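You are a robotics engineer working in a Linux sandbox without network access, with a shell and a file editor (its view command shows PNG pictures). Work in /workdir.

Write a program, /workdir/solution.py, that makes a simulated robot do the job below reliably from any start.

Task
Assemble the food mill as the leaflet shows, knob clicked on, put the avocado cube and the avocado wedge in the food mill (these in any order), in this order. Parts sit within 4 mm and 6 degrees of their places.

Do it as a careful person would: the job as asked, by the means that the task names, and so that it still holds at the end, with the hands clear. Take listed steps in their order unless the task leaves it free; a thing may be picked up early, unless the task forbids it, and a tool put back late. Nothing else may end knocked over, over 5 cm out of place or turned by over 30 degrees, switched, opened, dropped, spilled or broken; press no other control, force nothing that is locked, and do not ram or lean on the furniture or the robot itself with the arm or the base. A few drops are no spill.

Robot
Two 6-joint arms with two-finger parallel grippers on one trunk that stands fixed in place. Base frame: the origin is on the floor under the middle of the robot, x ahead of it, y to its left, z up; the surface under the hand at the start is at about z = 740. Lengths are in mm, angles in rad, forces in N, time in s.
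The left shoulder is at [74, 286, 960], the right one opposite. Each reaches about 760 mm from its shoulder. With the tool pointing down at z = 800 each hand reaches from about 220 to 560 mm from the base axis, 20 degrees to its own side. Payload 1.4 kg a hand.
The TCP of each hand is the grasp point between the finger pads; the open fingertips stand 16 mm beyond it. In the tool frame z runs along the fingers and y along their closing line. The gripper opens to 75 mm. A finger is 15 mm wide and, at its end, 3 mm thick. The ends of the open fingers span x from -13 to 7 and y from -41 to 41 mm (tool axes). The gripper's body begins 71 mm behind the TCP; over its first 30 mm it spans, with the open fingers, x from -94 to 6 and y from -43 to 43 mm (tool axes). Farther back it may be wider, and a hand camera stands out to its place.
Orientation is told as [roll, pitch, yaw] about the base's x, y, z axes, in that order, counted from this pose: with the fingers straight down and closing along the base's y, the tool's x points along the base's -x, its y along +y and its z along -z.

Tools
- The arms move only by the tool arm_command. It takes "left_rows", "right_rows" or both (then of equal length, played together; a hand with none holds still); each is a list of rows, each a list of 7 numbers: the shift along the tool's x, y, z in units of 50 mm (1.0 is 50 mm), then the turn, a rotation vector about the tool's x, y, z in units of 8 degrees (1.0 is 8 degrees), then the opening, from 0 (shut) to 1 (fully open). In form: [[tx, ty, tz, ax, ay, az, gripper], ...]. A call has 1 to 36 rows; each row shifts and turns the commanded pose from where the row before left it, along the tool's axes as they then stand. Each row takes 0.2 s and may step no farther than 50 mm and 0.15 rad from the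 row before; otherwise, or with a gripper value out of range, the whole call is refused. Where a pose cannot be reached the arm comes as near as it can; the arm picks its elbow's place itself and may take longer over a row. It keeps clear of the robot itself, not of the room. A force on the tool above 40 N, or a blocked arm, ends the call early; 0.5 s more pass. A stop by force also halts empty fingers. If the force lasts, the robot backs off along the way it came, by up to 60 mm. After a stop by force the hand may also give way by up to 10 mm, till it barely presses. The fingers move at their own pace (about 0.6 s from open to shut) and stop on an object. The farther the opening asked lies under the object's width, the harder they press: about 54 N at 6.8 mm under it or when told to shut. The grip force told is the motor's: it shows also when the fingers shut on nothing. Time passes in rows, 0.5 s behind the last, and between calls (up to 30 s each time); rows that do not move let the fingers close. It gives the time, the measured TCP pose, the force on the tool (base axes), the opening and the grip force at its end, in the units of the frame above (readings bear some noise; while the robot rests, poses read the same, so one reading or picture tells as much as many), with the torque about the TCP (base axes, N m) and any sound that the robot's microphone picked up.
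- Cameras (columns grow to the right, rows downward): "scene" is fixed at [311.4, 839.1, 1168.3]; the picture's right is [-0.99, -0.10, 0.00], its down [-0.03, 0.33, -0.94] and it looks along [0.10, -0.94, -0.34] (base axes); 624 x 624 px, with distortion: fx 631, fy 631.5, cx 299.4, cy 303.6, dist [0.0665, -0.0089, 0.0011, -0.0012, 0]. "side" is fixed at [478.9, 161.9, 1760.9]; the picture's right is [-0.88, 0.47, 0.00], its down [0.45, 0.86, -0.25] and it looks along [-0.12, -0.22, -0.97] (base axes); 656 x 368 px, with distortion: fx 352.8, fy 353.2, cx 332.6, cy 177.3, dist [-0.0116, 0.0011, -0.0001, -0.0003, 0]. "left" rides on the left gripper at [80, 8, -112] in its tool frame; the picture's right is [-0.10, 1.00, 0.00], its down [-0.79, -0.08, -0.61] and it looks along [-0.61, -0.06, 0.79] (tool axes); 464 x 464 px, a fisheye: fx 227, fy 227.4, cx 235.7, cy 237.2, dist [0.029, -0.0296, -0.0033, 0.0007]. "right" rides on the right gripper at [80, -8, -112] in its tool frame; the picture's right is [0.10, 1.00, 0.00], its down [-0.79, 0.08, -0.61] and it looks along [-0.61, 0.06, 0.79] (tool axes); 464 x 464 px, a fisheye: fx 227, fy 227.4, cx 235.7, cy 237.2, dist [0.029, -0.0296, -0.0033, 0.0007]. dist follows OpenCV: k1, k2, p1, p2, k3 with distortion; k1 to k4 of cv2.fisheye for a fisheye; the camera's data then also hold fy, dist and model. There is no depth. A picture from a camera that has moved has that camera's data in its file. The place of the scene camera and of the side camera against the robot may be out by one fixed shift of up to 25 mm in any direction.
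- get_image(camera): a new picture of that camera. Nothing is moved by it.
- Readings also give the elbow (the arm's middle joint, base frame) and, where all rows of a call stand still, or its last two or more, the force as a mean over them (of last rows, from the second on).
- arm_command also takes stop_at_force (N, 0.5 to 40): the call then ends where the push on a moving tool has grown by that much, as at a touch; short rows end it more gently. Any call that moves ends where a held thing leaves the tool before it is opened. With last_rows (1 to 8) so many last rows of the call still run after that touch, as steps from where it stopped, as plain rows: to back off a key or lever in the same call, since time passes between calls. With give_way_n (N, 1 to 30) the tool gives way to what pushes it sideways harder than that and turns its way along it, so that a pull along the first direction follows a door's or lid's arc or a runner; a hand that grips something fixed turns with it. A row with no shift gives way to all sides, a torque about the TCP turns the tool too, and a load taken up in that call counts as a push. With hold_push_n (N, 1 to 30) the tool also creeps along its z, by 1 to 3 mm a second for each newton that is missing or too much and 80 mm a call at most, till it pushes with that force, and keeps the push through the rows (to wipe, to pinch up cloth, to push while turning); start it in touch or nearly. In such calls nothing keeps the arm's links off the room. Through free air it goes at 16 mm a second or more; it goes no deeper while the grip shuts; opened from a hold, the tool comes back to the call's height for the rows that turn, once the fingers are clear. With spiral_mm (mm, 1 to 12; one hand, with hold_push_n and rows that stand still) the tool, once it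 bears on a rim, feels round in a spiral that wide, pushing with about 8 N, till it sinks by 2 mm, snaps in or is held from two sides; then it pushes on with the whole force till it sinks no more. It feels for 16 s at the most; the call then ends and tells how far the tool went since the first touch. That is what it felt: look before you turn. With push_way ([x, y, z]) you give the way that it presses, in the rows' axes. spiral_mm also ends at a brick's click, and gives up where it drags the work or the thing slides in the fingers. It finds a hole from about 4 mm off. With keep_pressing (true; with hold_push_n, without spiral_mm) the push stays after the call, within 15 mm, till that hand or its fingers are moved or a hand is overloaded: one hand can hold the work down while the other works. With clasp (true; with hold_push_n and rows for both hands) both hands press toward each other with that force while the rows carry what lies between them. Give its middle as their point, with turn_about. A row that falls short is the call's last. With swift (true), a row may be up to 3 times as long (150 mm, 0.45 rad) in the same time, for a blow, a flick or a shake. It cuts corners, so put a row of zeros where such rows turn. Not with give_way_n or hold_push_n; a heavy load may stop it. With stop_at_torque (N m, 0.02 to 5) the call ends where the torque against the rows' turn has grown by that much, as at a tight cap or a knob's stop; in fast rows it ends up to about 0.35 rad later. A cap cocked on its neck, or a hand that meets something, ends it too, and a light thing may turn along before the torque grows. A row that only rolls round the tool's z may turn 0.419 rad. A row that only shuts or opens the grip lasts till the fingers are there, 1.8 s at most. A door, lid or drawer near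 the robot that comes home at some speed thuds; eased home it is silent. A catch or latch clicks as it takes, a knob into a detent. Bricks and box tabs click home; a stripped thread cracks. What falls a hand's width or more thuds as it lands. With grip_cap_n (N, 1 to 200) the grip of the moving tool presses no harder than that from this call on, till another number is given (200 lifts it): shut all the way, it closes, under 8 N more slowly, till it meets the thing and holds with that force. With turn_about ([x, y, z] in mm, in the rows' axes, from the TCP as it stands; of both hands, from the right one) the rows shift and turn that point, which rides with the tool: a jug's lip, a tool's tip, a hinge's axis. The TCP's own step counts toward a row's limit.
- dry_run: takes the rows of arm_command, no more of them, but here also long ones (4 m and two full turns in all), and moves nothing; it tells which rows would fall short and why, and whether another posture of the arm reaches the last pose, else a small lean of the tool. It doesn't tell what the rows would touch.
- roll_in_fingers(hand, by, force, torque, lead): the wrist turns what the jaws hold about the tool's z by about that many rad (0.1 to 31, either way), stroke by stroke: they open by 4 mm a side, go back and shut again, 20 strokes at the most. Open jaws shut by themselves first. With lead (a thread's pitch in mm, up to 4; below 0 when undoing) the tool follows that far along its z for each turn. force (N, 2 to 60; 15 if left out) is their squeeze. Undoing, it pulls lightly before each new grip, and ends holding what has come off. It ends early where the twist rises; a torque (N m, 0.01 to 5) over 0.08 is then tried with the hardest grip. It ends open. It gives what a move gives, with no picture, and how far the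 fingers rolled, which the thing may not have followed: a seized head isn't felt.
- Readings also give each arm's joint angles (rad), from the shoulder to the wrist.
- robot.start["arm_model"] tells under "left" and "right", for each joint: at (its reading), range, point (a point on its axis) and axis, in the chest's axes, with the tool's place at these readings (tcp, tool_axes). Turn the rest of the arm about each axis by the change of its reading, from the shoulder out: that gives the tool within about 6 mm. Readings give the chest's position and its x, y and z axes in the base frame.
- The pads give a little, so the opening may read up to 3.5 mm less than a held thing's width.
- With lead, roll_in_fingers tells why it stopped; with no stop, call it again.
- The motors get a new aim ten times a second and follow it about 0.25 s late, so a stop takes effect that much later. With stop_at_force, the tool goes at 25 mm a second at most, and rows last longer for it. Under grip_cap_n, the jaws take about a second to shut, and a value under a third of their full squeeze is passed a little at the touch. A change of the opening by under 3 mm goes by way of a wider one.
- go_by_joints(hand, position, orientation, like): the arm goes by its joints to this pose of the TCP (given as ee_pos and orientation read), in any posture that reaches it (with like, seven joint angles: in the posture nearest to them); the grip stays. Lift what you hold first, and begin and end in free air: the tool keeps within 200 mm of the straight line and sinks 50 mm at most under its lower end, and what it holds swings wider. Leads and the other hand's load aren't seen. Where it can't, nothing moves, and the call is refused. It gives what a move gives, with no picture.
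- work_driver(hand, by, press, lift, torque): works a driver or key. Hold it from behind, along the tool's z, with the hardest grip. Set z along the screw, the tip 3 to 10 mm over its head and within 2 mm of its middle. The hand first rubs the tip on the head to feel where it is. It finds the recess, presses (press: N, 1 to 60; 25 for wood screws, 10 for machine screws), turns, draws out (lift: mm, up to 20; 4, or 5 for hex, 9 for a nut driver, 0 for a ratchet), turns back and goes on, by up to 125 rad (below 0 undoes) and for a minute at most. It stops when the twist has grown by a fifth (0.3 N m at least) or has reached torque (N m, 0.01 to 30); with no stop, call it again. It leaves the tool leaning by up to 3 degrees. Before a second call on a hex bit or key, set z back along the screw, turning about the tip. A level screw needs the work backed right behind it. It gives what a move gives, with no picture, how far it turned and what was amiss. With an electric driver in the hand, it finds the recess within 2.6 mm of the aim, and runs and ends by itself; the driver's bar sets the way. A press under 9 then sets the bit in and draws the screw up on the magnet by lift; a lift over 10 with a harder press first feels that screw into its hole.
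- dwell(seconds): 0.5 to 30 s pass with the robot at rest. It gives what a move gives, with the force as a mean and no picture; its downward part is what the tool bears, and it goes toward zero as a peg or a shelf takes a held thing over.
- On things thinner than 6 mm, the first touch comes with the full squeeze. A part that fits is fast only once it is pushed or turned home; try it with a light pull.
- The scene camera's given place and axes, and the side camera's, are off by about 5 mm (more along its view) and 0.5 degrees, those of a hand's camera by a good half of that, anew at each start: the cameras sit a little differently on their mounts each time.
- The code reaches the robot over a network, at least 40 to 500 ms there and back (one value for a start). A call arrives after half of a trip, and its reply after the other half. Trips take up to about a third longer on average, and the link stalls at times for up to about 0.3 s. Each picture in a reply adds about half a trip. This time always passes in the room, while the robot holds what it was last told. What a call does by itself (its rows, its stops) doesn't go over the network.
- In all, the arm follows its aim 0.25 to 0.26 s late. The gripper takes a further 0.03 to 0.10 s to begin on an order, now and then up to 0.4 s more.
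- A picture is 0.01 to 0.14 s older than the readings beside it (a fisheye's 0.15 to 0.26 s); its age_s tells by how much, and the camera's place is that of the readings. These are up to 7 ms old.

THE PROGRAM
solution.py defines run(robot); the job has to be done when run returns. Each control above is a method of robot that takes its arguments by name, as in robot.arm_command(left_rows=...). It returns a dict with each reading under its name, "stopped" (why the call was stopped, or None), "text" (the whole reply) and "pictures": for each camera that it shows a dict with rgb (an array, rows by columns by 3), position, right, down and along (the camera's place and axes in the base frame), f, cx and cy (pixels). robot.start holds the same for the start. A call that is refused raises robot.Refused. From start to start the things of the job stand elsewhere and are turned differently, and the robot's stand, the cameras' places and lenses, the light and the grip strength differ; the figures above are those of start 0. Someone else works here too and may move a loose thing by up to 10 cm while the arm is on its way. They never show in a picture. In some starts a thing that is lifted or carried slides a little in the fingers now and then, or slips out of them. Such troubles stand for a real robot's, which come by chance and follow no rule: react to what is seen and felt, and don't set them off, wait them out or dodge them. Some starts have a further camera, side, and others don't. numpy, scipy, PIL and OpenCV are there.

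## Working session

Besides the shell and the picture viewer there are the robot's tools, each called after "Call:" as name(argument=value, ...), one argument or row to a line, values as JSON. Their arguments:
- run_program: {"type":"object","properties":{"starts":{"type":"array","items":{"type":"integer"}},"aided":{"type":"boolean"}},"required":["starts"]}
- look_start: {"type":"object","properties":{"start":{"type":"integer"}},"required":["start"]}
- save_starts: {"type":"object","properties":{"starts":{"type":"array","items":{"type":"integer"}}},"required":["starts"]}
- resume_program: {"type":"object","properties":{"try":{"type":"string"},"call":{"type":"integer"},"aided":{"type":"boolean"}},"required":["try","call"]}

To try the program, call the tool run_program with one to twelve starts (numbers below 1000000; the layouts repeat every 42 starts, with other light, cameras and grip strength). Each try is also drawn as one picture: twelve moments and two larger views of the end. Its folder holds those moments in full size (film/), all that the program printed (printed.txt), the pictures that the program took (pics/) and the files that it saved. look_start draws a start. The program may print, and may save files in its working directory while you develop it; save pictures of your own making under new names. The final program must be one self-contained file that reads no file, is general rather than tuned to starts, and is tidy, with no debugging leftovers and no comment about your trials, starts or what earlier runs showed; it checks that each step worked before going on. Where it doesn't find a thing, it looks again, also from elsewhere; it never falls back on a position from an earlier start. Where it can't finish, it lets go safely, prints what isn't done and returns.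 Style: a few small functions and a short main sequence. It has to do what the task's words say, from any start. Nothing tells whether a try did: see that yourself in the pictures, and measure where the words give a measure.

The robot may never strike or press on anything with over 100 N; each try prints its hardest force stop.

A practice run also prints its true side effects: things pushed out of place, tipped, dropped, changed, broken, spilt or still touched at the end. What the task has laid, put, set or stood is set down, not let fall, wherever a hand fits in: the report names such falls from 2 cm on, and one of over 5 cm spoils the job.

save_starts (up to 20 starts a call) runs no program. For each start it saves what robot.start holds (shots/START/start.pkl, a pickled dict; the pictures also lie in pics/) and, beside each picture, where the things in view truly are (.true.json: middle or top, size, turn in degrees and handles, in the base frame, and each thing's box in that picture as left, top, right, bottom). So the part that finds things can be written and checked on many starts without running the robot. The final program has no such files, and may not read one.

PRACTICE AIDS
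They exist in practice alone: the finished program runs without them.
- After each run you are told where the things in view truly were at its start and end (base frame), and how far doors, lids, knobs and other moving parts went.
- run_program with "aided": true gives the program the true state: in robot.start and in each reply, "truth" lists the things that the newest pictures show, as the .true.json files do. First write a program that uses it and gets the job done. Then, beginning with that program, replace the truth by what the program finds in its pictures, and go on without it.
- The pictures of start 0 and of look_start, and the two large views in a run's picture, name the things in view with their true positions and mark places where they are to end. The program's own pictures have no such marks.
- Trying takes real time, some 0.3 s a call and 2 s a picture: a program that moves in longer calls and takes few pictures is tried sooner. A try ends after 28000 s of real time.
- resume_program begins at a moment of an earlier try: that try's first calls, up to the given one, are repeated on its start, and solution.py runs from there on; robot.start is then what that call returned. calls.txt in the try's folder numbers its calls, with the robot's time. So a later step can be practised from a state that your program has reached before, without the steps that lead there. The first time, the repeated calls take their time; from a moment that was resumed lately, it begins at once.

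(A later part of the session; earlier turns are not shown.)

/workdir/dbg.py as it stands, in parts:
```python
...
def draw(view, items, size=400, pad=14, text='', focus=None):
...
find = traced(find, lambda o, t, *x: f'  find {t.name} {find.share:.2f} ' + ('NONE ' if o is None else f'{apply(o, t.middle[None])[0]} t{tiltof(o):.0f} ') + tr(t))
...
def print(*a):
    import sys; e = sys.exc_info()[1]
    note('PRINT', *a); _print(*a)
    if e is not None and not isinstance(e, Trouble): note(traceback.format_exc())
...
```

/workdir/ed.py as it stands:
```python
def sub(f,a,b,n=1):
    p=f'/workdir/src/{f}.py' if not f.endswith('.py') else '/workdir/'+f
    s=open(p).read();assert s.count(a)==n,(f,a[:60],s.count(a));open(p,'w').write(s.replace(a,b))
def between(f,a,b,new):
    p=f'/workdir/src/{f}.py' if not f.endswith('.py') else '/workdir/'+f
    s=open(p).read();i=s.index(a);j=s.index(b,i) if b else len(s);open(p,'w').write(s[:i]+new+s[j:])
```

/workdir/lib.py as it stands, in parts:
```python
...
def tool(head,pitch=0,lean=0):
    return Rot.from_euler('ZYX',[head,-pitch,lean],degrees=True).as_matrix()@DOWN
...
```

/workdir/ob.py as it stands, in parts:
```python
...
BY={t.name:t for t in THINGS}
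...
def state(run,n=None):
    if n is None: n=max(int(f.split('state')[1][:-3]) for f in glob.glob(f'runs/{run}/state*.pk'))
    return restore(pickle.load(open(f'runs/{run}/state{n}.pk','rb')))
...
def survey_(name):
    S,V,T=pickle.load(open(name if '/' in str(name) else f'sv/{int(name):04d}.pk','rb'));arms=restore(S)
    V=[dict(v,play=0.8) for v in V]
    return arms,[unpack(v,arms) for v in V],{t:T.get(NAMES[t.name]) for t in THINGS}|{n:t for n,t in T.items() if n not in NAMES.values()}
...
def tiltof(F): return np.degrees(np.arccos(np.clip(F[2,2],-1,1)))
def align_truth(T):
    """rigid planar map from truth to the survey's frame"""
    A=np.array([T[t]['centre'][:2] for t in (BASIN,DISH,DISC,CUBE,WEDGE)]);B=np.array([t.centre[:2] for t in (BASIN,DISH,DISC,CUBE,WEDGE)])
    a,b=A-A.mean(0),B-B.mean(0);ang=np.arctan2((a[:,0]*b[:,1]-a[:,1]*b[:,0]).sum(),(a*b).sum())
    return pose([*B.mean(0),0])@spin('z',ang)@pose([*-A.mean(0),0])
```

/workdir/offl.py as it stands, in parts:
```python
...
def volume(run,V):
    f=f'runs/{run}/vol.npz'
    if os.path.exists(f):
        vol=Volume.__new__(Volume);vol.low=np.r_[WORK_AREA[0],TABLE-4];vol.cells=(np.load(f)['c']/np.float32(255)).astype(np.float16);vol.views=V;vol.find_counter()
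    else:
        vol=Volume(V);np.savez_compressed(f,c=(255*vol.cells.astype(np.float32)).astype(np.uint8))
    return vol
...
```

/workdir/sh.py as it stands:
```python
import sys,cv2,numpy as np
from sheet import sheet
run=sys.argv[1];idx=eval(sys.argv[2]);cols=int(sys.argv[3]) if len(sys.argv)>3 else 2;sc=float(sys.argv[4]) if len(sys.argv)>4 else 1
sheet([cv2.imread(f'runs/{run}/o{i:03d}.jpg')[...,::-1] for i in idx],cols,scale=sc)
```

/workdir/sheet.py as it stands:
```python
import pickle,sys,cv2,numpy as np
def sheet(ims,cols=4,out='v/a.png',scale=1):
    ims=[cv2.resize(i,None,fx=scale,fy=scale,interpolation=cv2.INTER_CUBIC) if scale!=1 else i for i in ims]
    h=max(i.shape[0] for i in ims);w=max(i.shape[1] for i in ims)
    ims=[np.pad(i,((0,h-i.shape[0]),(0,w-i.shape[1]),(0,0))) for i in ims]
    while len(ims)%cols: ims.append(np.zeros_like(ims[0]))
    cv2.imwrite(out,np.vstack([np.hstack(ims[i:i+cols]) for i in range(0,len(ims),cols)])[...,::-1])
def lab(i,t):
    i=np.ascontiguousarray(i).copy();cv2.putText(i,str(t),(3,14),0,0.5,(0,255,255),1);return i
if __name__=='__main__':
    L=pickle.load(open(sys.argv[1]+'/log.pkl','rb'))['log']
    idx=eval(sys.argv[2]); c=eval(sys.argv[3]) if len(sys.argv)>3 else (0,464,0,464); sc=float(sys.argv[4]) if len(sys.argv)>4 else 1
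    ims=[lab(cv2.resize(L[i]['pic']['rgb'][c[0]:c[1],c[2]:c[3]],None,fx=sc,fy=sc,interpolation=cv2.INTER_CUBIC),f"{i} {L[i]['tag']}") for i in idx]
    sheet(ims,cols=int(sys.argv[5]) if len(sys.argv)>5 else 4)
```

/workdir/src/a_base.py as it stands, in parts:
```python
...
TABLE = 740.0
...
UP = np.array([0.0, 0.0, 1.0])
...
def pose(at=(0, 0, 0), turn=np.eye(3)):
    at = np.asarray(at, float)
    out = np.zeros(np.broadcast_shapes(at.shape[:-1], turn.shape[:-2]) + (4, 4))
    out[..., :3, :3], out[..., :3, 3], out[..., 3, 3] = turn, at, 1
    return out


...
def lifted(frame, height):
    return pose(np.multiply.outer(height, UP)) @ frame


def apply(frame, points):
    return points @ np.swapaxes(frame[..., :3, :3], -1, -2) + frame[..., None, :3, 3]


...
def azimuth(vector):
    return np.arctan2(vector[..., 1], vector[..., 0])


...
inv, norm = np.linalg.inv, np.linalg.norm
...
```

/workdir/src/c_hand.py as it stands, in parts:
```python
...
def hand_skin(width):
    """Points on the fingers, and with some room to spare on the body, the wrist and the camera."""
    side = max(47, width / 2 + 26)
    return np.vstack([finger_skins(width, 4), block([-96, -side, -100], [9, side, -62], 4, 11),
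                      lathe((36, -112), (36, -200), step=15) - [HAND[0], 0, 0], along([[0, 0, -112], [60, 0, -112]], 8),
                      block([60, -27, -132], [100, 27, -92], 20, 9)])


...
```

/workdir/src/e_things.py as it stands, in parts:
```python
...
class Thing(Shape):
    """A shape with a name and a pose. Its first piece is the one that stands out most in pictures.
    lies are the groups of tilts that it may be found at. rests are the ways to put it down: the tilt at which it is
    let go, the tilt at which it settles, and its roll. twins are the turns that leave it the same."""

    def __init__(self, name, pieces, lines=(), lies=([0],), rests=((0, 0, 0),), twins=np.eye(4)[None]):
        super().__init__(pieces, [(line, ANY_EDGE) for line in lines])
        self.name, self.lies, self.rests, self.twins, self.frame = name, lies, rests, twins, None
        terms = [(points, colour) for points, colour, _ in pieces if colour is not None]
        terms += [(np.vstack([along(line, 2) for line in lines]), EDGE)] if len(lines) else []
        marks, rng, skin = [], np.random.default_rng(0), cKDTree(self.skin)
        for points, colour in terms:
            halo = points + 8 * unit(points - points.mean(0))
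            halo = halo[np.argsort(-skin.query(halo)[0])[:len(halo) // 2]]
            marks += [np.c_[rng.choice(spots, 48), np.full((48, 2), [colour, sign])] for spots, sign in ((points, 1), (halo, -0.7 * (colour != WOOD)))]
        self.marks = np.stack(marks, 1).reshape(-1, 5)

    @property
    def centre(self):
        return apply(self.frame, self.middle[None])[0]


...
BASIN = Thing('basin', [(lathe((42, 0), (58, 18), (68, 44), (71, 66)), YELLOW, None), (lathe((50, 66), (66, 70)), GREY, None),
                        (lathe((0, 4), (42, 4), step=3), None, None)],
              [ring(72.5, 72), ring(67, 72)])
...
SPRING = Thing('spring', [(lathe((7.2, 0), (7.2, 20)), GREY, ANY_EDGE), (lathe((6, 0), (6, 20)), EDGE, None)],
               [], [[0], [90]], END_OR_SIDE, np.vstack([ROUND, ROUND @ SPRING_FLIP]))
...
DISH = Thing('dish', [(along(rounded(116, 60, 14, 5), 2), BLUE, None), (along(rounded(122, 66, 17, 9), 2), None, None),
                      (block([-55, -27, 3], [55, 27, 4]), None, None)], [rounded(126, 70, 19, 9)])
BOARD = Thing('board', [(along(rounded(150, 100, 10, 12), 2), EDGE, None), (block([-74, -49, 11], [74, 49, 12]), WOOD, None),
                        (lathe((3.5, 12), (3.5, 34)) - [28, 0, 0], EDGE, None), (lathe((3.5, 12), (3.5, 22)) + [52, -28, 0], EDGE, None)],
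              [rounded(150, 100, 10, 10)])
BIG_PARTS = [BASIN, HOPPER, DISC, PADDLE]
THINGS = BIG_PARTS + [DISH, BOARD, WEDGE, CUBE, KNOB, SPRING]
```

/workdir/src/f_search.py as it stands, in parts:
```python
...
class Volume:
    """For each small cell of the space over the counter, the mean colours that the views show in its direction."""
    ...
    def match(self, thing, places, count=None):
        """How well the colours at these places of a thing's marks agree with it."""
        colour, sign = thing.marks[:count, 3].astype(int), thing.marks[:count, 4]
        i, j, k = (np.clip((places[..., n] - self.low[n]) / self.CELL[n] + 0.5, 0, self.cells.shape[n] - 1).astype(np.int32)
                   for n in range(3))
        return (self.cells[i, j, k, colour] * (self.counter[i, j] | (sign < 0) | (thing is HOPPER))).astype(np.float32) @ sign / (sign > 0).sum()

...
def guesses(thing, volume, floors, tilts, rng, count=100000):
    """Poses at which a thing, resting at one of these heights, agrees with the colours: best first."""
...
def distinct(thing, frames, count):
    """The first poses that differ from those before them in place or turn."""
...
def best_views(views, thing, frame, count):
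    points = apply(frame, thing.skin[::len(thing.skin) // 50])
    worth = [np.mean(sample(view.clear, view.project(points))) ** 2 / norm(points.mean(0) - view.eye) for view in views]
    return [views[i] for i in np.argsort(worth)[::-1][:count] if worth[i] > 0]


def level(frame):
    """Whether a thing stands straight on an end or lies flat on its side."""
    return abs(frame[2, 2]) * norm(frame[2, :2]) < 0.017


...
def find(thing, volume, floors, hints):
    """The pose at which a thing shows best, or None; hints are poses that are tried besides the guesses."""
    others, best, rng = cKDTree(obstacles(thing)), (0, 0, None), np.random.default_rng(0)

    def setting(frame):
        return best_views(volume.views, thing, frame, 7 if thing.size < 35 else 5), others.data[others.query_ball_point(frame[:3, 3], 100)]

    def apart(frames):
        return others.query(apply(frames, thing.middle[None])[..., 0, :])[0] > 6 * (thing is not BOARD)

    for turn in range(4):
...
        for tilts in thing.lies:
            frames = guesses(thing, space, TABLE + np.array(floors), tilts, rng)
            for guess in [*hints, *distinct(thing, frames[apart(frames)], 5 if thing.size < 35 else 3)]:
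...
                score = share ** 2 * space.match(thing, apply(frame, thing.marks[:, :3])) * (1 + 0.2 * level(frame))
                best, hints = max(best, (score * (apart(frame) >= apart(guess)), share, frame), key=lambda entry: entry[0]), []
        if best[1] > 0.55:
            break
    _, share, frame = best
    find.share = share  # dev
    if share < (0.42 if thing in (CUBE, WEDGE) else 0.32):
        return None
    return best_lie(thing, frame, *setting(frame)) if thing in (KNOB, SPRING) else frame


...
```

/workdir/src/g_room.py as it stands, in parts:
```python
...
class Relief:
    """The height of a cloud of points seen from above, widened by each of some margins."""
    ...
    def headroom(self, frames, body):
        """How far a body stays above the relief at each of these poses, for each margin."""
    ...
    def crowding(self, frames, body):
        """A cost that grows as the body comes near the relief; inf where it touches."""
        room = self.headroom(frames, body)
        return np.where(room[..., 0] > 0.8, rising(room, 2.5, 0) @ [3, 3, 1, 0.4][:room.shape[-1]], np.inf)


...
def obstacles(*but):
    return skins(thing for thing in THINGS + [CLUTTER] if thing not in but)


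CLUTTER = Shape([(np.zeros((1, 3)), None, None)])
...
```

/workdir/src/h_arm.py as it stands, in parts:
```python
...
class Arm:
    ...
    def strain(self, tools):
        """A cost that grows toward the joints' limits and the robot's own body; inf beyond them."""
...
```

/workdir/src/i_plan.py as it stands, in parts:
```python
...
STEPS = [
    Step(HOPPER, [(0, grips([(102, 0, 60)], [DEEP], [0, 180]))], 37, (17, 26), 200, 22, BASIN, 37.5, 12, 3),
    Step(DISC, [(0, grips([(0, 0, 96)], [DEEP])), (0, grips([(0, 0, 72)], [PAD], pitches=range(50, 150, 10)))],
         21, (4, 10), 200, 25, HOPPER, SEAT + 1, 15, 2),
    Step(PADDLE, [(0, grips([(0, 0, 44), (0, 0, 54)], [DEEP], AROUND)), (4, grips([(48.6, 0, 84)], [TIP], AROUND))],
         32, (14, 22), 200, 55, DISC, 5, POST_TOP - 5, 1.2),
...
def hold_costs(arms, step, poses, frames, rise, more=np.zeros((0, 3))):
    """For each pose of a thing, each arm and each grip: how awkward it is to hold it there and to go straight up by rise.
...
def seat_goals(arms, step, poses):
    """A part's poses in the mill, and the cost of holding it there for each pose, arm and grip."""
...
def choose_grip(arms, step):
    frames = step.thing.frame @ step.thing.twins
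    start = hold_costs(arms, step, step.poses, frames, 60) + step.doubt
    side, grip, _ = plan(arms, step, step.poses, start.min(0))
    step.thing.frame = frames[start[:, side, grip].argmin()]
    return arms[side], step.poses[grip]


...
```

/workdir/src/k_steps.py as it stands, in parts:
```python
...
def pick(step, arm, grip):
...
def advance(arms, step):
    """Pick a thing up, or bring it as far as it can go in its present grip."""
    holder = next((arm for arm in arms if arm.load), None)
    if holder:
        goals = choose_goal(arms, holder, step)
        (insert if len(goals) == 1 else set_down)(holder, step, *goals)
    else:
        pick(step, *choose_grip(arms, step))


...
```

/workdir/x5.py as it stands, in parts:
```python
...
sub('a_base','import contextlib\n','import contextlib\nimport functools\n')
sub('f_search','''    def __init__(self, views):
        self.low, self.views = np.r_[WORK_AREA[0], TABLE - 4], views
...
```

```bash
cd /workdir; export OMP_NUM_THREADS=1; cat t38.py | head -20; python3 - <<'E'
from ob import *
arms=state('034_start19',226);st=STEPS[3]
print(SPRING.centre,DISH.centre,BASIN.centre)
frames=SPRING.frame@SPRING.twins
c=hold_costs(arms,st,st.poses,frames,60);print(np.isfinite(c).sum(),c.min())
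tools=frames[:,None]@st.poses
s=np.stack([np.maximum(a.strain(tools),a.strain(lifted(tools,60))) for a in arms]);print(np.isfinite(s).sum((1,2)))
R=Relief(obstacles(SPRING));ok=np.isfinite(s).any(0)
own=np.isfinite(Relief(apply(frames[0],SPRING.skin),(2,4.5)).crowding(tools[0],hand_skin(30)))
cr=R.headroom(tools[ok],hand_skin(30));print(np.sort(cr[:,0])[::-1][:20])
g,cs=seat_goals(arms,st,st.poses);print(cs.min(),np.isfinite(cs).sum())
def desc(tool): return f"h{np.degrees(azimuth(-tool[:3, 0])):.0f}p{np.degrees(np.arctan2(-tool[2, 0], -tool[2, 2])):.0f}"
for i in np.argsort(c.ravel())[:5]:
    f,a,gi=np.unravel_index(i,c.shape);print(c[f,a,gi],a,desc(tools[f,gi]),cs[:,a,gi].min())
top=R.layers[...,0];im=cv2.applyColorMap(np.clip((top-740)*1.8,0,255).astype(np.uint8),cv2.COLORMAP_TURBO)[...,::-1].copy()
p=((SPRING.centre[:2]-R.low)/1.5).astype(int);cv2.circle(im,(int(p[1]),int(p[0])),5,(255,255,255),-1)
cv2.imwrite('v/a.png',cv2.resize(im[::-1,::-1,::-1],None,fx=1.5,fy=1.5,interpolation=0))
E
```

```text
from ob import *
def plot(extra=()):
    R=Relief(np.vstack([obstacles(),[[150,-620,740],[760,520,740]]]),[0.1]);im=cv2.applyColorMap(np.clip((R.layers[...,0]-740)*2,0,255).astype(np.uint8),cv2.COLORMAP_TURBO)
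    for P in extra:
        for p in ((P[:,:2]-R.low)/R.CELL).astype(int): im[p[0],p[1]]=255
    cv2.imwrite('v/a.png',cv2.resize(im[::-1,::-1],None,fx=1.5,fy=1.5,interpolation=cv2.INTER_NEAREST))
if __name__=='__main__':
  for n in (176,372):
    arms=state('030_start7',n);step=STEPS[4];hand=hand_skin(step.opening)
    for side,heads in ((0,range(-100,30,15)),(1,range(0,110,15))):
        print(n,arms[side].name)
        for p in (10,20,30,40,50,60,70):
            row=[]
            for h in heads:
                t=pointing(KNOB.frame[:3,3]+12*UP,np.radians(h),np.radians(p))@pose(-np.array(PAD))
                s=max(arms[side].strain(t[None])[0],arms[side].strain(lifted(t,60)[None])[0])
                b=''.join(getattr(x,'name','X')[0] for x in THINGS+[CLUTTER] if x is not KNOB and np.isinf(Relief(skins([x])).crowding(t[None],hand)[0]))
                row.append(f'{s:4.1f}{b:4s}')
            print(p,*row)
  plot()
[ 578.68 -345.9   785.15] [ 317.78 -100.68  744.07] [358.89  73.7  775.87]
0 inf
[  0 524]
[-40.37 -40.37 -40.42 -41.68 -41.68 -41.87 -42.16 -42.65 -42.72 -43.03 -43.03 -43.05 -43.06 -43.49 -43.5  -43.5  -43.5  -43.5  -43.5  -43.53]
0.4185018053751383 1015
inf 0 h-101p-130 1.3241503495548477
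inf 0 h-101p-125 1.2683096902852498
inf 0 h-101p-120 1.2892171800009897
inf 0 h-101p-115 1.3837374161884317
inf 0 h-101p-110 1.522165527273553
```

View /workdir/v/a.png

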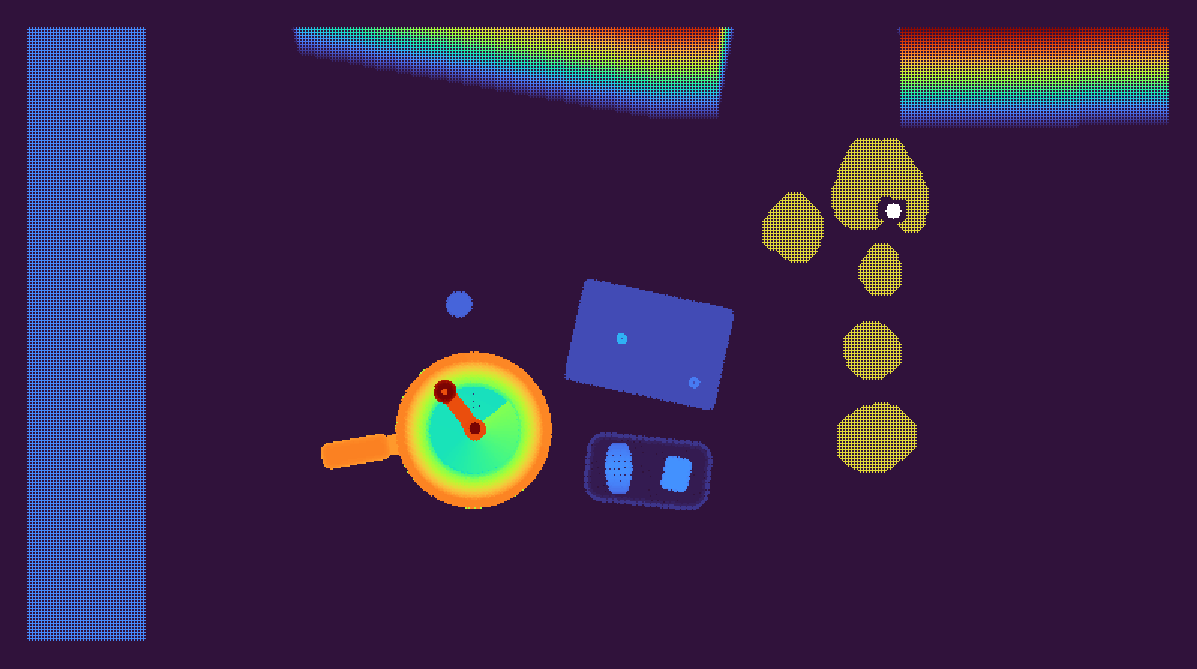

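```bash
cd /workdir; export OMP_NUM_THREADS=1; grep 'find spring' runs/034_start19/log.txt; grep -h 'find spring' runs/03[0124]*/log.txt | awk '{print $5}' | sort | tr '\n' ' '; cat > t47.py <<'E'
from ob import *
n=sys.argv[1];th=BY[sys.argv[2]];run=n.split('/')[1]
arms,V,T=survey_(n);vol=Volume(V);state(run,int(sys.argv[3]));CLUTTER.skin=np.zeros((1,3))
M=align_truth(T);true=pose(apply(M,np.array([T[th]['centre']],float))[0]-th.middle)
for t in THINGS[THINGS.index(th):]: t.frame=None
_r=refine;C=[]
def refine(thing,frame,views,others):
    f,s=_r(thing,frame,views,others);C.append((s,f));return f,s
find.__globals__['refine']=refine
f=find(th,vol,[0,4,12]*2+[42],[]);print(f[:3,3],true[:3,3],len(C))
ims=[]
for s,f in sorted(C[:-11],key=lambda c:-c[0])[:7]+[_r(th,true,best_views(V,th,true,7),obstacles(th))[::-1]]:
    print(f'{s:.2f}',apply(f,th.middle[None])[0],f'{tiltof(f):.0f}',[round(float(v.match(th,apply(f,th.marks[:,:3]))),2) for v in (vol,vol.bare)])
    ims+=[draw(v,[(th,f)],size=200,r=30,text=f'{s:.2f}') for v in best_views(V,th,f,7)]
sheet(ims[:14]+ims[-7:],7)
E
ls runs/034_start19/s*pk; python3 t47.py runs/034_start19/survey135.pk spring 135
```

```text
[44 110s]   find spring 0.52 [244.3 -57.8 749.2] t0 T[245. -58. 750.] y-28 t0
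[135 345s]   find spring 0.52 [ 578.7 -345.9  785.2] t90 T[245. -58. 750.] y-28 t0
[270 662s]   find spring 0.48 [ 576.9 -345.4  785.5] t90 T[245. -58. 750.] y-28 t0
[314 800s]   find spring 0.55 [ 573.3 -331.3  790.3] t90 T[245. -58. 750.] y-28 t0
[358 938s]   find spring 0.50 [ 573.4 -321.8  790.1] t90 T[245. -58. 750.] y-28 t0
[402 1075s]   find spring 0.49 [ 572.9 -337.   790.3] t90 T[245. -58. 750.] y-28 t0
[446 1213s]   find spring 0.50 [ 578.  -345.8  784.6] t90 T[245. -58. 750.] y-28 t0
0.41 0.42 0.45 0.46 0.48 0.48 0.48 0.48 0.49 0.49 0.50 0.50 0.50 0.50 0.51 0.52 0.52 0.52 0.52 0.53 0.53 0.53 0.53 0.54 0.54 0.55 0.55 0.55 0.55 0.58 0.59 0.59 0.59 0.59 0.60 0.60 0.60 0.60 0.61 0.62 0.62 0.63 0.63 0.63 0.64 0.64 0.64 0.64 0.65 0.65 0.66 0.71 0.72 runs/034_start19/state135.pk
runs/034_start19/state177.pk
runs/034_start19/state226.pk
runs/034_start19/state270.pk
runs/034_start19/state314.pk
runs/034_start19/state358.pk
runs/034_start19/state402.pk
runs/034_start19/state44.pk
runs/034_start19/state446.pk
runs/034_start19/state454.pk
runs/034_start19/state88.pk
runs/034_start19/survey135.pk
runs/034_start19/survey270.pk
runs/034_start19/survey314.pk
runs/034_start19/survey358.pk
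runs/034_start19/survey402.pk
runs/034_start19/survey44.pk
runs/034_start19/survey446.pk
[245.49 -58.37 739.27] [246.45 -57.48 740.  ] 51
0.47 [245.73 -58.21 749.7 ] 0 [0.49, 0.52]
0.46 [ 577.2  -346.78  785.87] 90 [0.44, 0.44]
0.46 [245.7  -58.18 749.84] 0 [0.51, 0.54]
0.45 [ 574.15 -338.24  789.13] 90 [0.39, 0.39]
0.45 [ 576.57 -347.06  786.83] 90 [0.41, 0.41]
0.44 [243.92 -54.65 752.29] 90 [0.38, 0.4]
0.43 [243.87 -54.53 751.83] 90 [0.36, 0.38]
0.52 [245.57 -58.41 749.33] 0 [0.51, 0.54]
```

View /workdir/v/a.png

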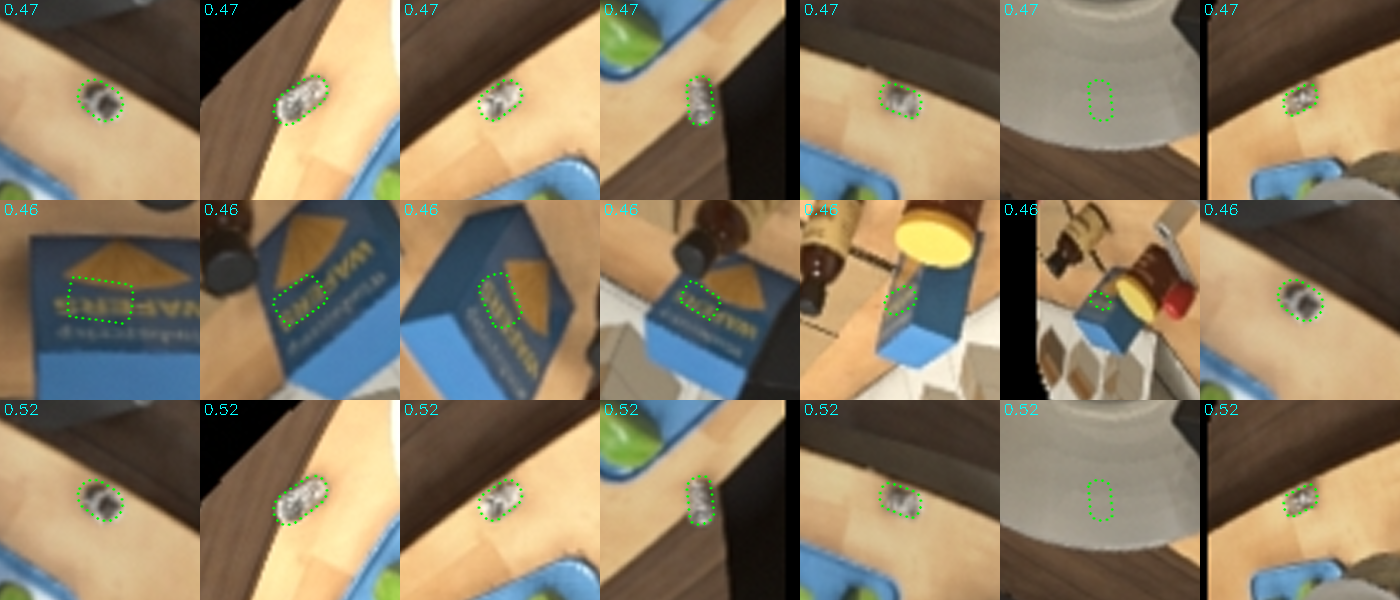

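```bash
cd /workdir; export OMP_NUM_THREADS=1; python3 - <<'E'
from ed import *
between('f_search','    def apart(frames):','        if best[1] > 0.55:','''    def possible(frames):
        middles = apply(frames, thing.middle[None])[..., 0, :]
        floating = thing.size < 35 and (middles[..., 2] > TABLE + 38) & (others.query(middles)[0] > 25)
        return (others.query(middles)[0] > 6 * (thing is not BOARD)) > floating

    for turn in range(4):
        space = volume.bare if turn % 2 and thing not in BIG_PARTS else volume
        for tilts in thing.lies:
            frames = guesses(thing, space, TABLE + np.array(floors), tilts, rng)
            for guess in [*hints, *distinct(thing, frames[possible(frames)], 5 if thing.size < 35 else 3)]:
                frame, share = refine(thing, guess, *setting(guess))
                score = share ** 2 * space.match(thing, apply(frame, thing.marks[:, :3])) * (1 + 0.2 * level(frame))
                score *= (possible(frame) >= possible(guess)) * 0.6 ** sum(norm((frame - miss)[:3, 3]) < 25 for miss in thing.misses)
                best, hints = max(best, (score, share, frame), key=lambda entry: entry[0]), []
''')
sub('f_search','others.query_ball_point(frame[:3, 3], 100)','others.query_ball_point(frame[:3, 3], 180)')
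sub('f_search',"others, best, rng = cKDTree(obstacles(thing)),","others, best, rng = cKDTree(np.vstack([obstacles(thing, CLUTTER), UP])),")
sub('e_things','''self.name, self.lies, self.rests, self.twins, self.frame = name, lies, rests, twins, None''','''self.name, self.lies, self.rests, self.twins, self.frame, self.misses = name, lies, rests, twins, None, []''')
sub('e_things','''twins are the turns that leave it the same."""''','''twins are the turns that leave it the same.
    misses are the poses from which it could not be picked up."""''')
sub('k_steps','''        pick(step, *choose_grip(arms, step))
''','''        step.thing.misses.append(step.thing.frame)
        pick(step, *choose_grip(arms, step))
        step.thing.misses.pop()
''')
E
grep -n CLUTTER src/*.py | cut -c1-170; python3 sh.py 034_start14 [33,34,35,37,38,39] 2
```

```text
src/f_search.py:127:    others, best, rng = cKDTree(np.vstack([obstacles(thing, CLUTTER), UP])), (0, 0, None), np.random.default_rng(0)
src/g_room.py:50:    return skins(thing for thing in THINGS + [CLUTTER] if thing not in but)
src/g_room.py:53:CLUTTER = Shape([(np.zeros((1, 3)), None, None)])
src/g_room.py:54:CLUTTER.frame = np.eye(4)
src/i_plan.py:123:    room = np.minimum(cKDTree(obstacles(thing)[::3, :2]).query(spots[..., :2])[0], cKDTree(CLUTTER.brink).query(spots)[0] - 30)
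src/j_look.py:93:        CLUTTER.skin, CLUTTER.brink = clutter(volume, skins(THINGS)), counter_grid(3)[~volume.counter]
src/j_look.py:100:    return np.vstack([obstacles(CLUTTER, *but), apply(other.tool, hand)])
```

View /workdir/v/a.png

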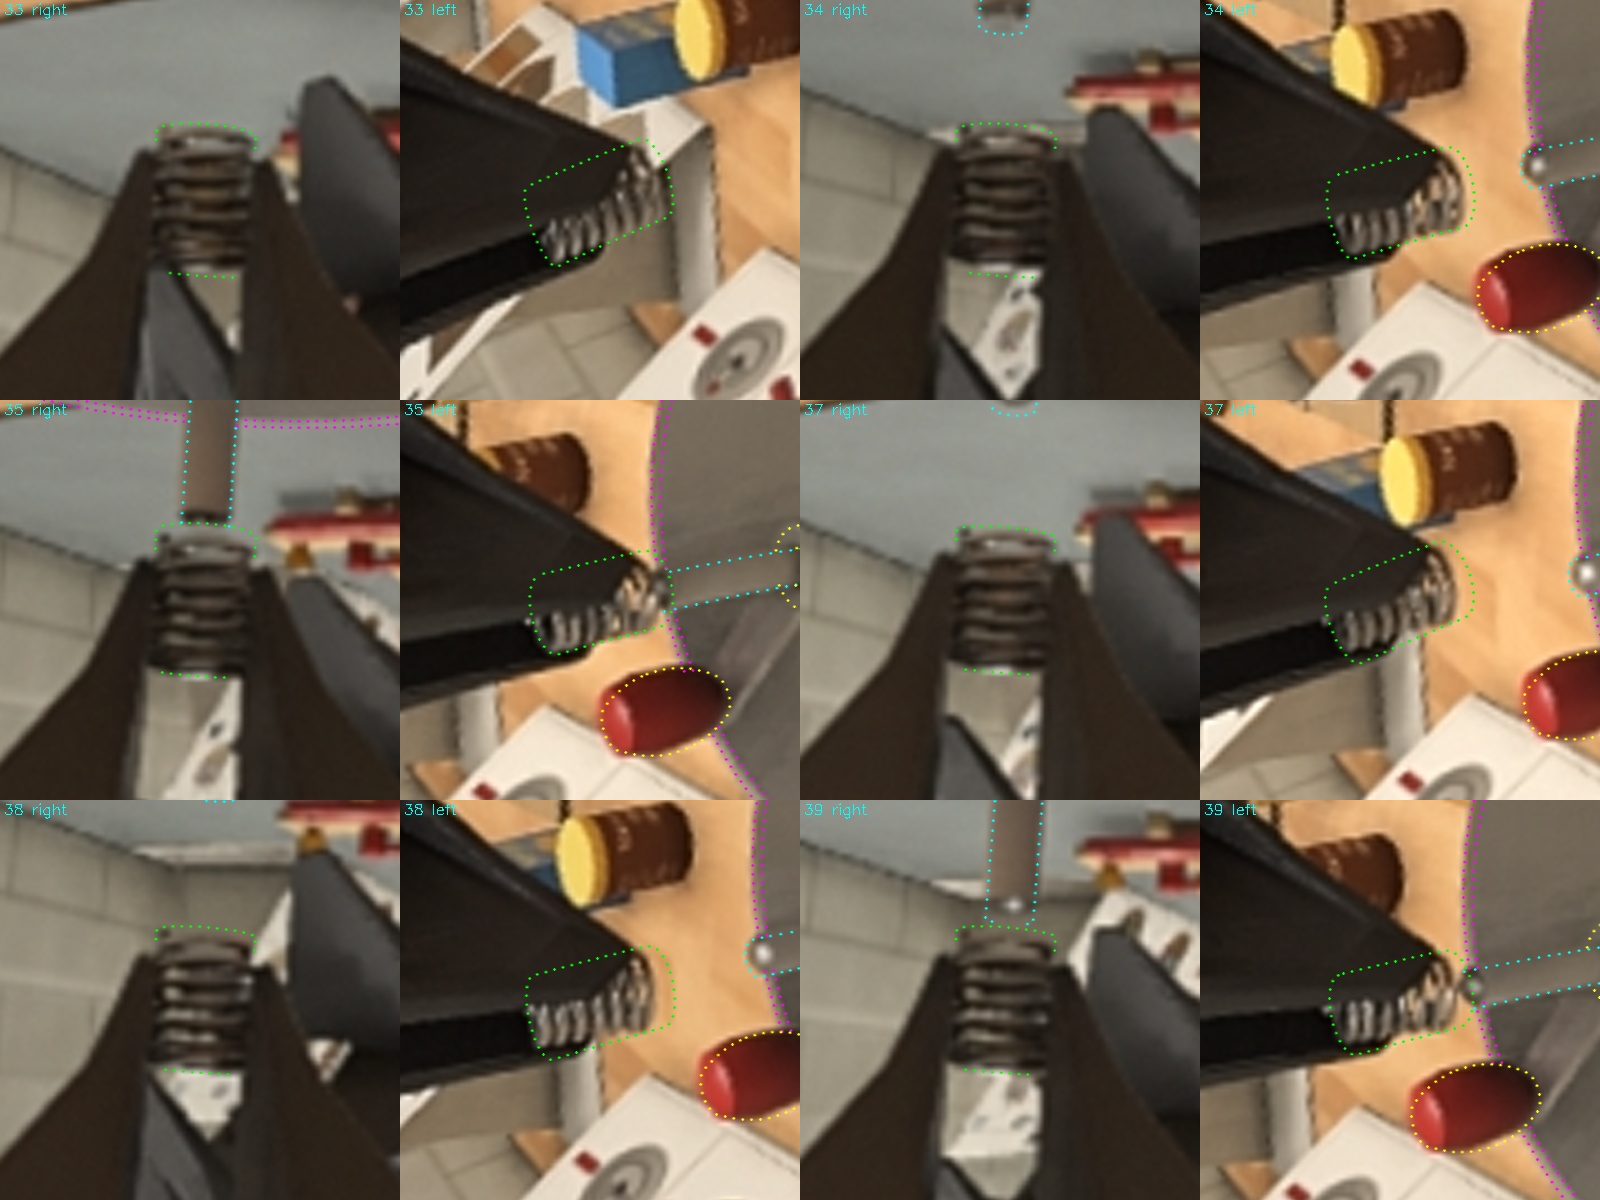

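```bash
cd /workdir; wc -l src/*.py; cat src/f_search.py
```

```text
  211 src/a_base.py
  149 src/b_edges.py
   54 src/c_hand.py
  147 src/d_map.py
   70 src/e_things.py
  168 src/f_search.py
   54 src/g_room.py
  178 src/h_arm.py
  209 src/i_plan.py
  170 src/j_look.py
  260 src/k_steps.py
 1670 total
# ---------------------------------------------------------------- finding the things

def blend(views, pictures, places):
    """Mean of what the views show at these places; a picture's last channel is its weight."""
    total = np.float32(0)
    for view, picture in zip(views, pictures):
        nearness = np.minimum(1, (250 / norm(places - view.eye, axis=-1, keepdims=True)) ** 3).astype(np.float32)
        total = total + nearness * sample(picture, view.project(places))
    return total[..., :-1] / (total[..., -1:] + 10)


def weighted(picture, weight):
    return (255 * np.dstack([picture, np.ones(weight.shape)]) * weight[..., None]).astype(np.uint8)


class Volume:
    """For each small cell of the space over the counter, the mean colours that the views show in its direction."""
    CELL = np.array([3.0, 3.0, 4.0])

    def __init__(self, views, without=()):
        self.low, self.views = np.r_[WORK_AREA[0], TABLE - 4], views
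        pictures = [weighted(colours(view), view.clear * (depth_picture(view, skins(without)) == 1e4)) for view in views]
        self.cells = np.stack([blend(views, pictures, counter_grid(3, z)).astype(np.float16) for z in TABLE + np.arange(-4, 156, 4)], 2)
        self.find_counter()

    def bare(self):
        """The same without the big parts, next to which another thing hardly stands out."""
        return Volume(self.views, BIG_PARTS)

    def find_counter(self):
        """The cells over the counter, and how far each lies behind the foot of the leaflets that lean at its back."""
        wood = ndimage.binary_opening(self.cells[:, :, 1, WOOD] > 0.6, np.ones((3, 3)))
        labels = ndimage.label(wood)[0]
        wood, rows = wood & (np.bincount(labels.ravel())[labels] > 1000), np.arange(len(wood))[:, None]
        hull = cv2.convexHull(np.argwhere(wood)[:, ::-1].astype(np.int32))
        self.counter = cv2.fillConvexPoly(np.zeros(wood.shape, np.uint8), hull, 1) > 0
        foot = ndimage.median_filter(np.where(self.counter.any(0), (wood * rows).max(0), len(rows)), 41)
        filled = ndimage.grey_closing(foot, 75)  # a deep, narrow notch is a thing's shadow
        self.behind = 3 * np.maximum(rows - np.where(filled - foot > 20, filled, foot), 0)
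        self.counter = ndimage.binary_erosion(self.counter & (self.behind == 0))

    def match(self, thing, places, count=None):
        """How well the colours at these places of a thing's marks agree with it."""
        colour, sign = thing.marks[:count, 3].astype(int), thing.marks[:count, 4]
        i, j, k = (np.clip((places[..., n] - self.low[n]) / self.CELL[n] + 0.5, 0, self.cells.shape[n] - 1).astype(np.int32)
                   for n in range(3))
        return (self.cells[i, j, k, colour] * (self.counter[i, j] | (sign < 0) | (thing is HOPPER))).astype(np.float32) @ sign / (sign > 0).sum()

    def draw_cells(self, thing, heights, rng):
        """Random places at these heights where a patch of the thing's main colour stands out."""
        layers = self.cells[..., int(thing.marks[0, 3])].astype(np.float32).transpose(2, 0, 1)
        weight = np.maximum(layers - ndimage.uniform_filter(layers, (1, 13, 13)), 0) ** 3 * (self.counter | (thing is HOPPER)) + 1e-9
        sums = np.cumsum(weight, dtype=float)
        ends = np.r_[0, sums.reshape(len(layers), -1)[:, -1]]
        k = np.clip(np.round((heights - self.low[2]) / self.CELL[2]).astype(int), 0, len(layers) - 1)
        _, i, j = np.unravel_index(np.searchsorted(sums, rng.uniform(ends[k], ends[k + 1])), layers.shape)
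        return np.c_[np.c_[i, j] * self.CELL[:2] + self.low[:2], heights]


def guesses(thing, volume, floors, tilts, rng, count=100000):
    """Poses at which a thing, resting at one of these heights, agrees with the colours: best first."""
    yaw, roll = rng.uniform(-np.pi, np.pi, (2, 3000))
    turns = (spin('z', yaw) @ spin('y', np.radians(rng.choice(tilts, 3000))) @ spin('z', roll)).astype(np.float32)
    marks, lowest = apply(turns, thing.marks[:, :3]), (turns[:, 2, :3] @ thing.skin[::len(thing.skin) // 400 + 1].T).min(1)
    which = rng.integers(3000, size=count)
    keys = marks[:, ::len(thing.marks) // 48]
    key = keys.mean(1)[which] if keys[0].std(0).max() < 20 else keys[which, rng.integers(48, size=count)]
    z = rng.choice(floors, count) - lowest[which]
    at = volume.draw_cells(thing, z + key[:, 2], rng) - key
    for number, keep in ((16, 12000), (64, 2000), (None, 2000)):
        best = np.argsort(-volume.match(thing, at[:, None] + marks[which, :number], number))[:keep]
        at, which = at[best], which[best]
    frames = distinct(thing, pose(at) @ turns[which], 30)
    freedom = np.array([1, 1, 0.3, 0, 0, 50 / thing.size]) + (len(tilts) > 1) * np.array([0, 0, 0.5, 1, 1, 0])
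    for step in (4, 3, 3, 2, 2, 1.5, 1):
        moves = rng.normal(0, step, (len(frames), 20, 6)) * freedom * (np.arange(20) > 0)[:, None]
        tries = about(apply(frames, thing.middle[None]), nudge(moves)) @ frames[:, None]
        scores = volume.match(thing, apply(tries, thing.marks[:, :3]))
        frames = tries[np.arange(len(frames)), scores.argmax(1)]
    return frames[np.argsort(-scores.max(1))]


def distinct(thing, frames, count):
    """The first poses that differ from those before them in place or turn."""
    axis = frames[:, :3, 1 if thing in (CUBE, WEDGE) else 2]
    keys = np.hstack([apply(frames, thing.middle[None])[:, 0] / 14, 2 * (axis[:, None] * axis[..., None]).reshape(-1, 9)])
    kept, left = [], np.arange(len(frames))
    while len(left) and len(kept) < count:
        kept.append(left[0])
        left = left[norm(keys[left] - keys[left[0]], axis=1) > 1]
    return frames[kept]


def best_views(views, thing, frame, count):
    points = apply(frame, thing.skin[::len(thing.skin) // 50])
    worth = [np.mean(sample(view.clear, view.project(points))) ** 2 / norm(points.mean(0) - view.eye) for view in views]
    return [views[i] for i in np.argsort(worth)[::-1][:count] if worth[i] > 0]


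def level(frame):
    """Whether a thing stands straight on an end or lies flat on its side."""
    return abs(frame[2, 2]) * norm(frame[2, :2]) < 0.017


def refine(thing, frame, views, others):
    """A thing's pose from its edges, starting at frame, and the share of its outline that lies on edges."""
    centre, tilt = apply(frame, thing.middle[None])[0], 0.1 if level(frame) else 10

    def place(x, i, j):
        return pose(x[..., 6 + 3 * j:9 + 3 * j]) @ about(centre, nudge(x[..., :6])) @ frame

    spread = np.r_[6, 6, 3, tilt, tilt, 15, np.repeat([view.play for view in views], 3)]
    x, hits, counts = fit([thing], views, place, spread, others=[others] * len(views))
    return about(centre, nudge(x[:6])) @ frame, hits.sum() / (counts.sum() + 10)


def best_lie(thing, frame, views, others):
    """A small round thing's pose, tried anew by its edges alone for each way in which it may lie."""
    tilt, yaw = np.radians([(0, 0), *grid([45], range(0, 360, 90)), *grid([90], range(0, 180, 30))]).T
    frames = pose(apply(frame, thing.middle[None])) @ spin('z', yaw) @ spin('y', tilt) @ pose(-thing.middle)
    return max((refine(thing, frame, views, others) for frame in frames), key=lambda fitted: fitted[1] + 0.04 * level(fitted[0]))[0]


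def find(thing, volume, floors, hints):
    """The pose at which a thing shows best, or None; hints are poses that are tried besides the guesses."""
    others, best, rng = cKDTree(np.vstack([obstacles(thing, CLUTTER), UP])), (0, 0, None), np.random.default_rng(0)

    def setting(frame):
        return best_views(volume.views, thing, frame, 7 if thing.size < 35 else 5), others.data[others.query_ball_point(frame[:3, 3], 180)]

    def possible(frames):
        middles = apply(frames, thing.middle[None])[..., 0, :]
        floating = thing.size < 35 and (middles[..., 2] > TABLE + 38) & (others.query(middles)[0] > 25)
        return (others.query(middles)[0] > 6 * (thing is not BOARD)) > floating

    for turn in range(4):
        space = volume.bare if turn % 2 and thing not in BIG_PARTS else volume
        for tilts in thing.lies:
            frames = guesses(thing, space, TABLE + np.array(floors), tilts, rng)
            for guess in [*hints, *distinct(thing, frames[possible(frames)], 5 if thing.size < 35 else 3)]:
                frame, share = refine(thing, guess, *setting(guess))
                score = share ** 2 * space.match(thing, apply(frame, thing.marks[:, :3])) * (1 + 0.2 * level(frame))
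                score *= (possible(frame) >= possible(guess)) * 0.6 ** sum(norm((frame - miss)[:3, 3]) < 25 for miss in thing.misses)
                best, hints = max(best, (score, share, frame), key=lambda entry: entry[0]), []
        if best[1] > 0.55:
            break
    _, share, frame = best
    find.share = share  # dev
    if share < (0.42 if thing in (CUBE, WEDGE) else 0.32):
        return None
    return best_lie(thing, frame, *setting(frame)) if thing in (KNOB, SPRING) else frame


def hole_contrast(frame, views):
    """How clearly the views show a dark spot in the lower face of a knob at this pose; below 0 if they show none."""
    total, spots = 0, frame @ pose(grid(*[np.arange(-4, 5)] * 2, [0]))
    for view in views:
        middle, around = (np.log(sample(view.rgb, view.project(apply(spots, ring(r, 0, 16)))).mean(-1) + 6) for r in (1.5, 6))
        contrast, way = np.max(np.percentile(around, 15, 1) - middle.mean(1)), view.eye - frame[:3, 3]
        seen = sample(view.clear, view.project(apply(frame, ring(10, 0, 12)))).all()
        total += seen * max(-unit(way) @ frame[:3, 2] - 0.3, 0) * (contrast - 0.15) / (way @ way)
    return total


def orient_knob(views):
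    """The knob's outline is alike from both ends: its hole tells which one is the lower."""
    KNOB.frame = max(KNOB.frame, KNOB.frame @ KNOB_FLIP, key=lambda frame: hole_contrast(frame, views))
```

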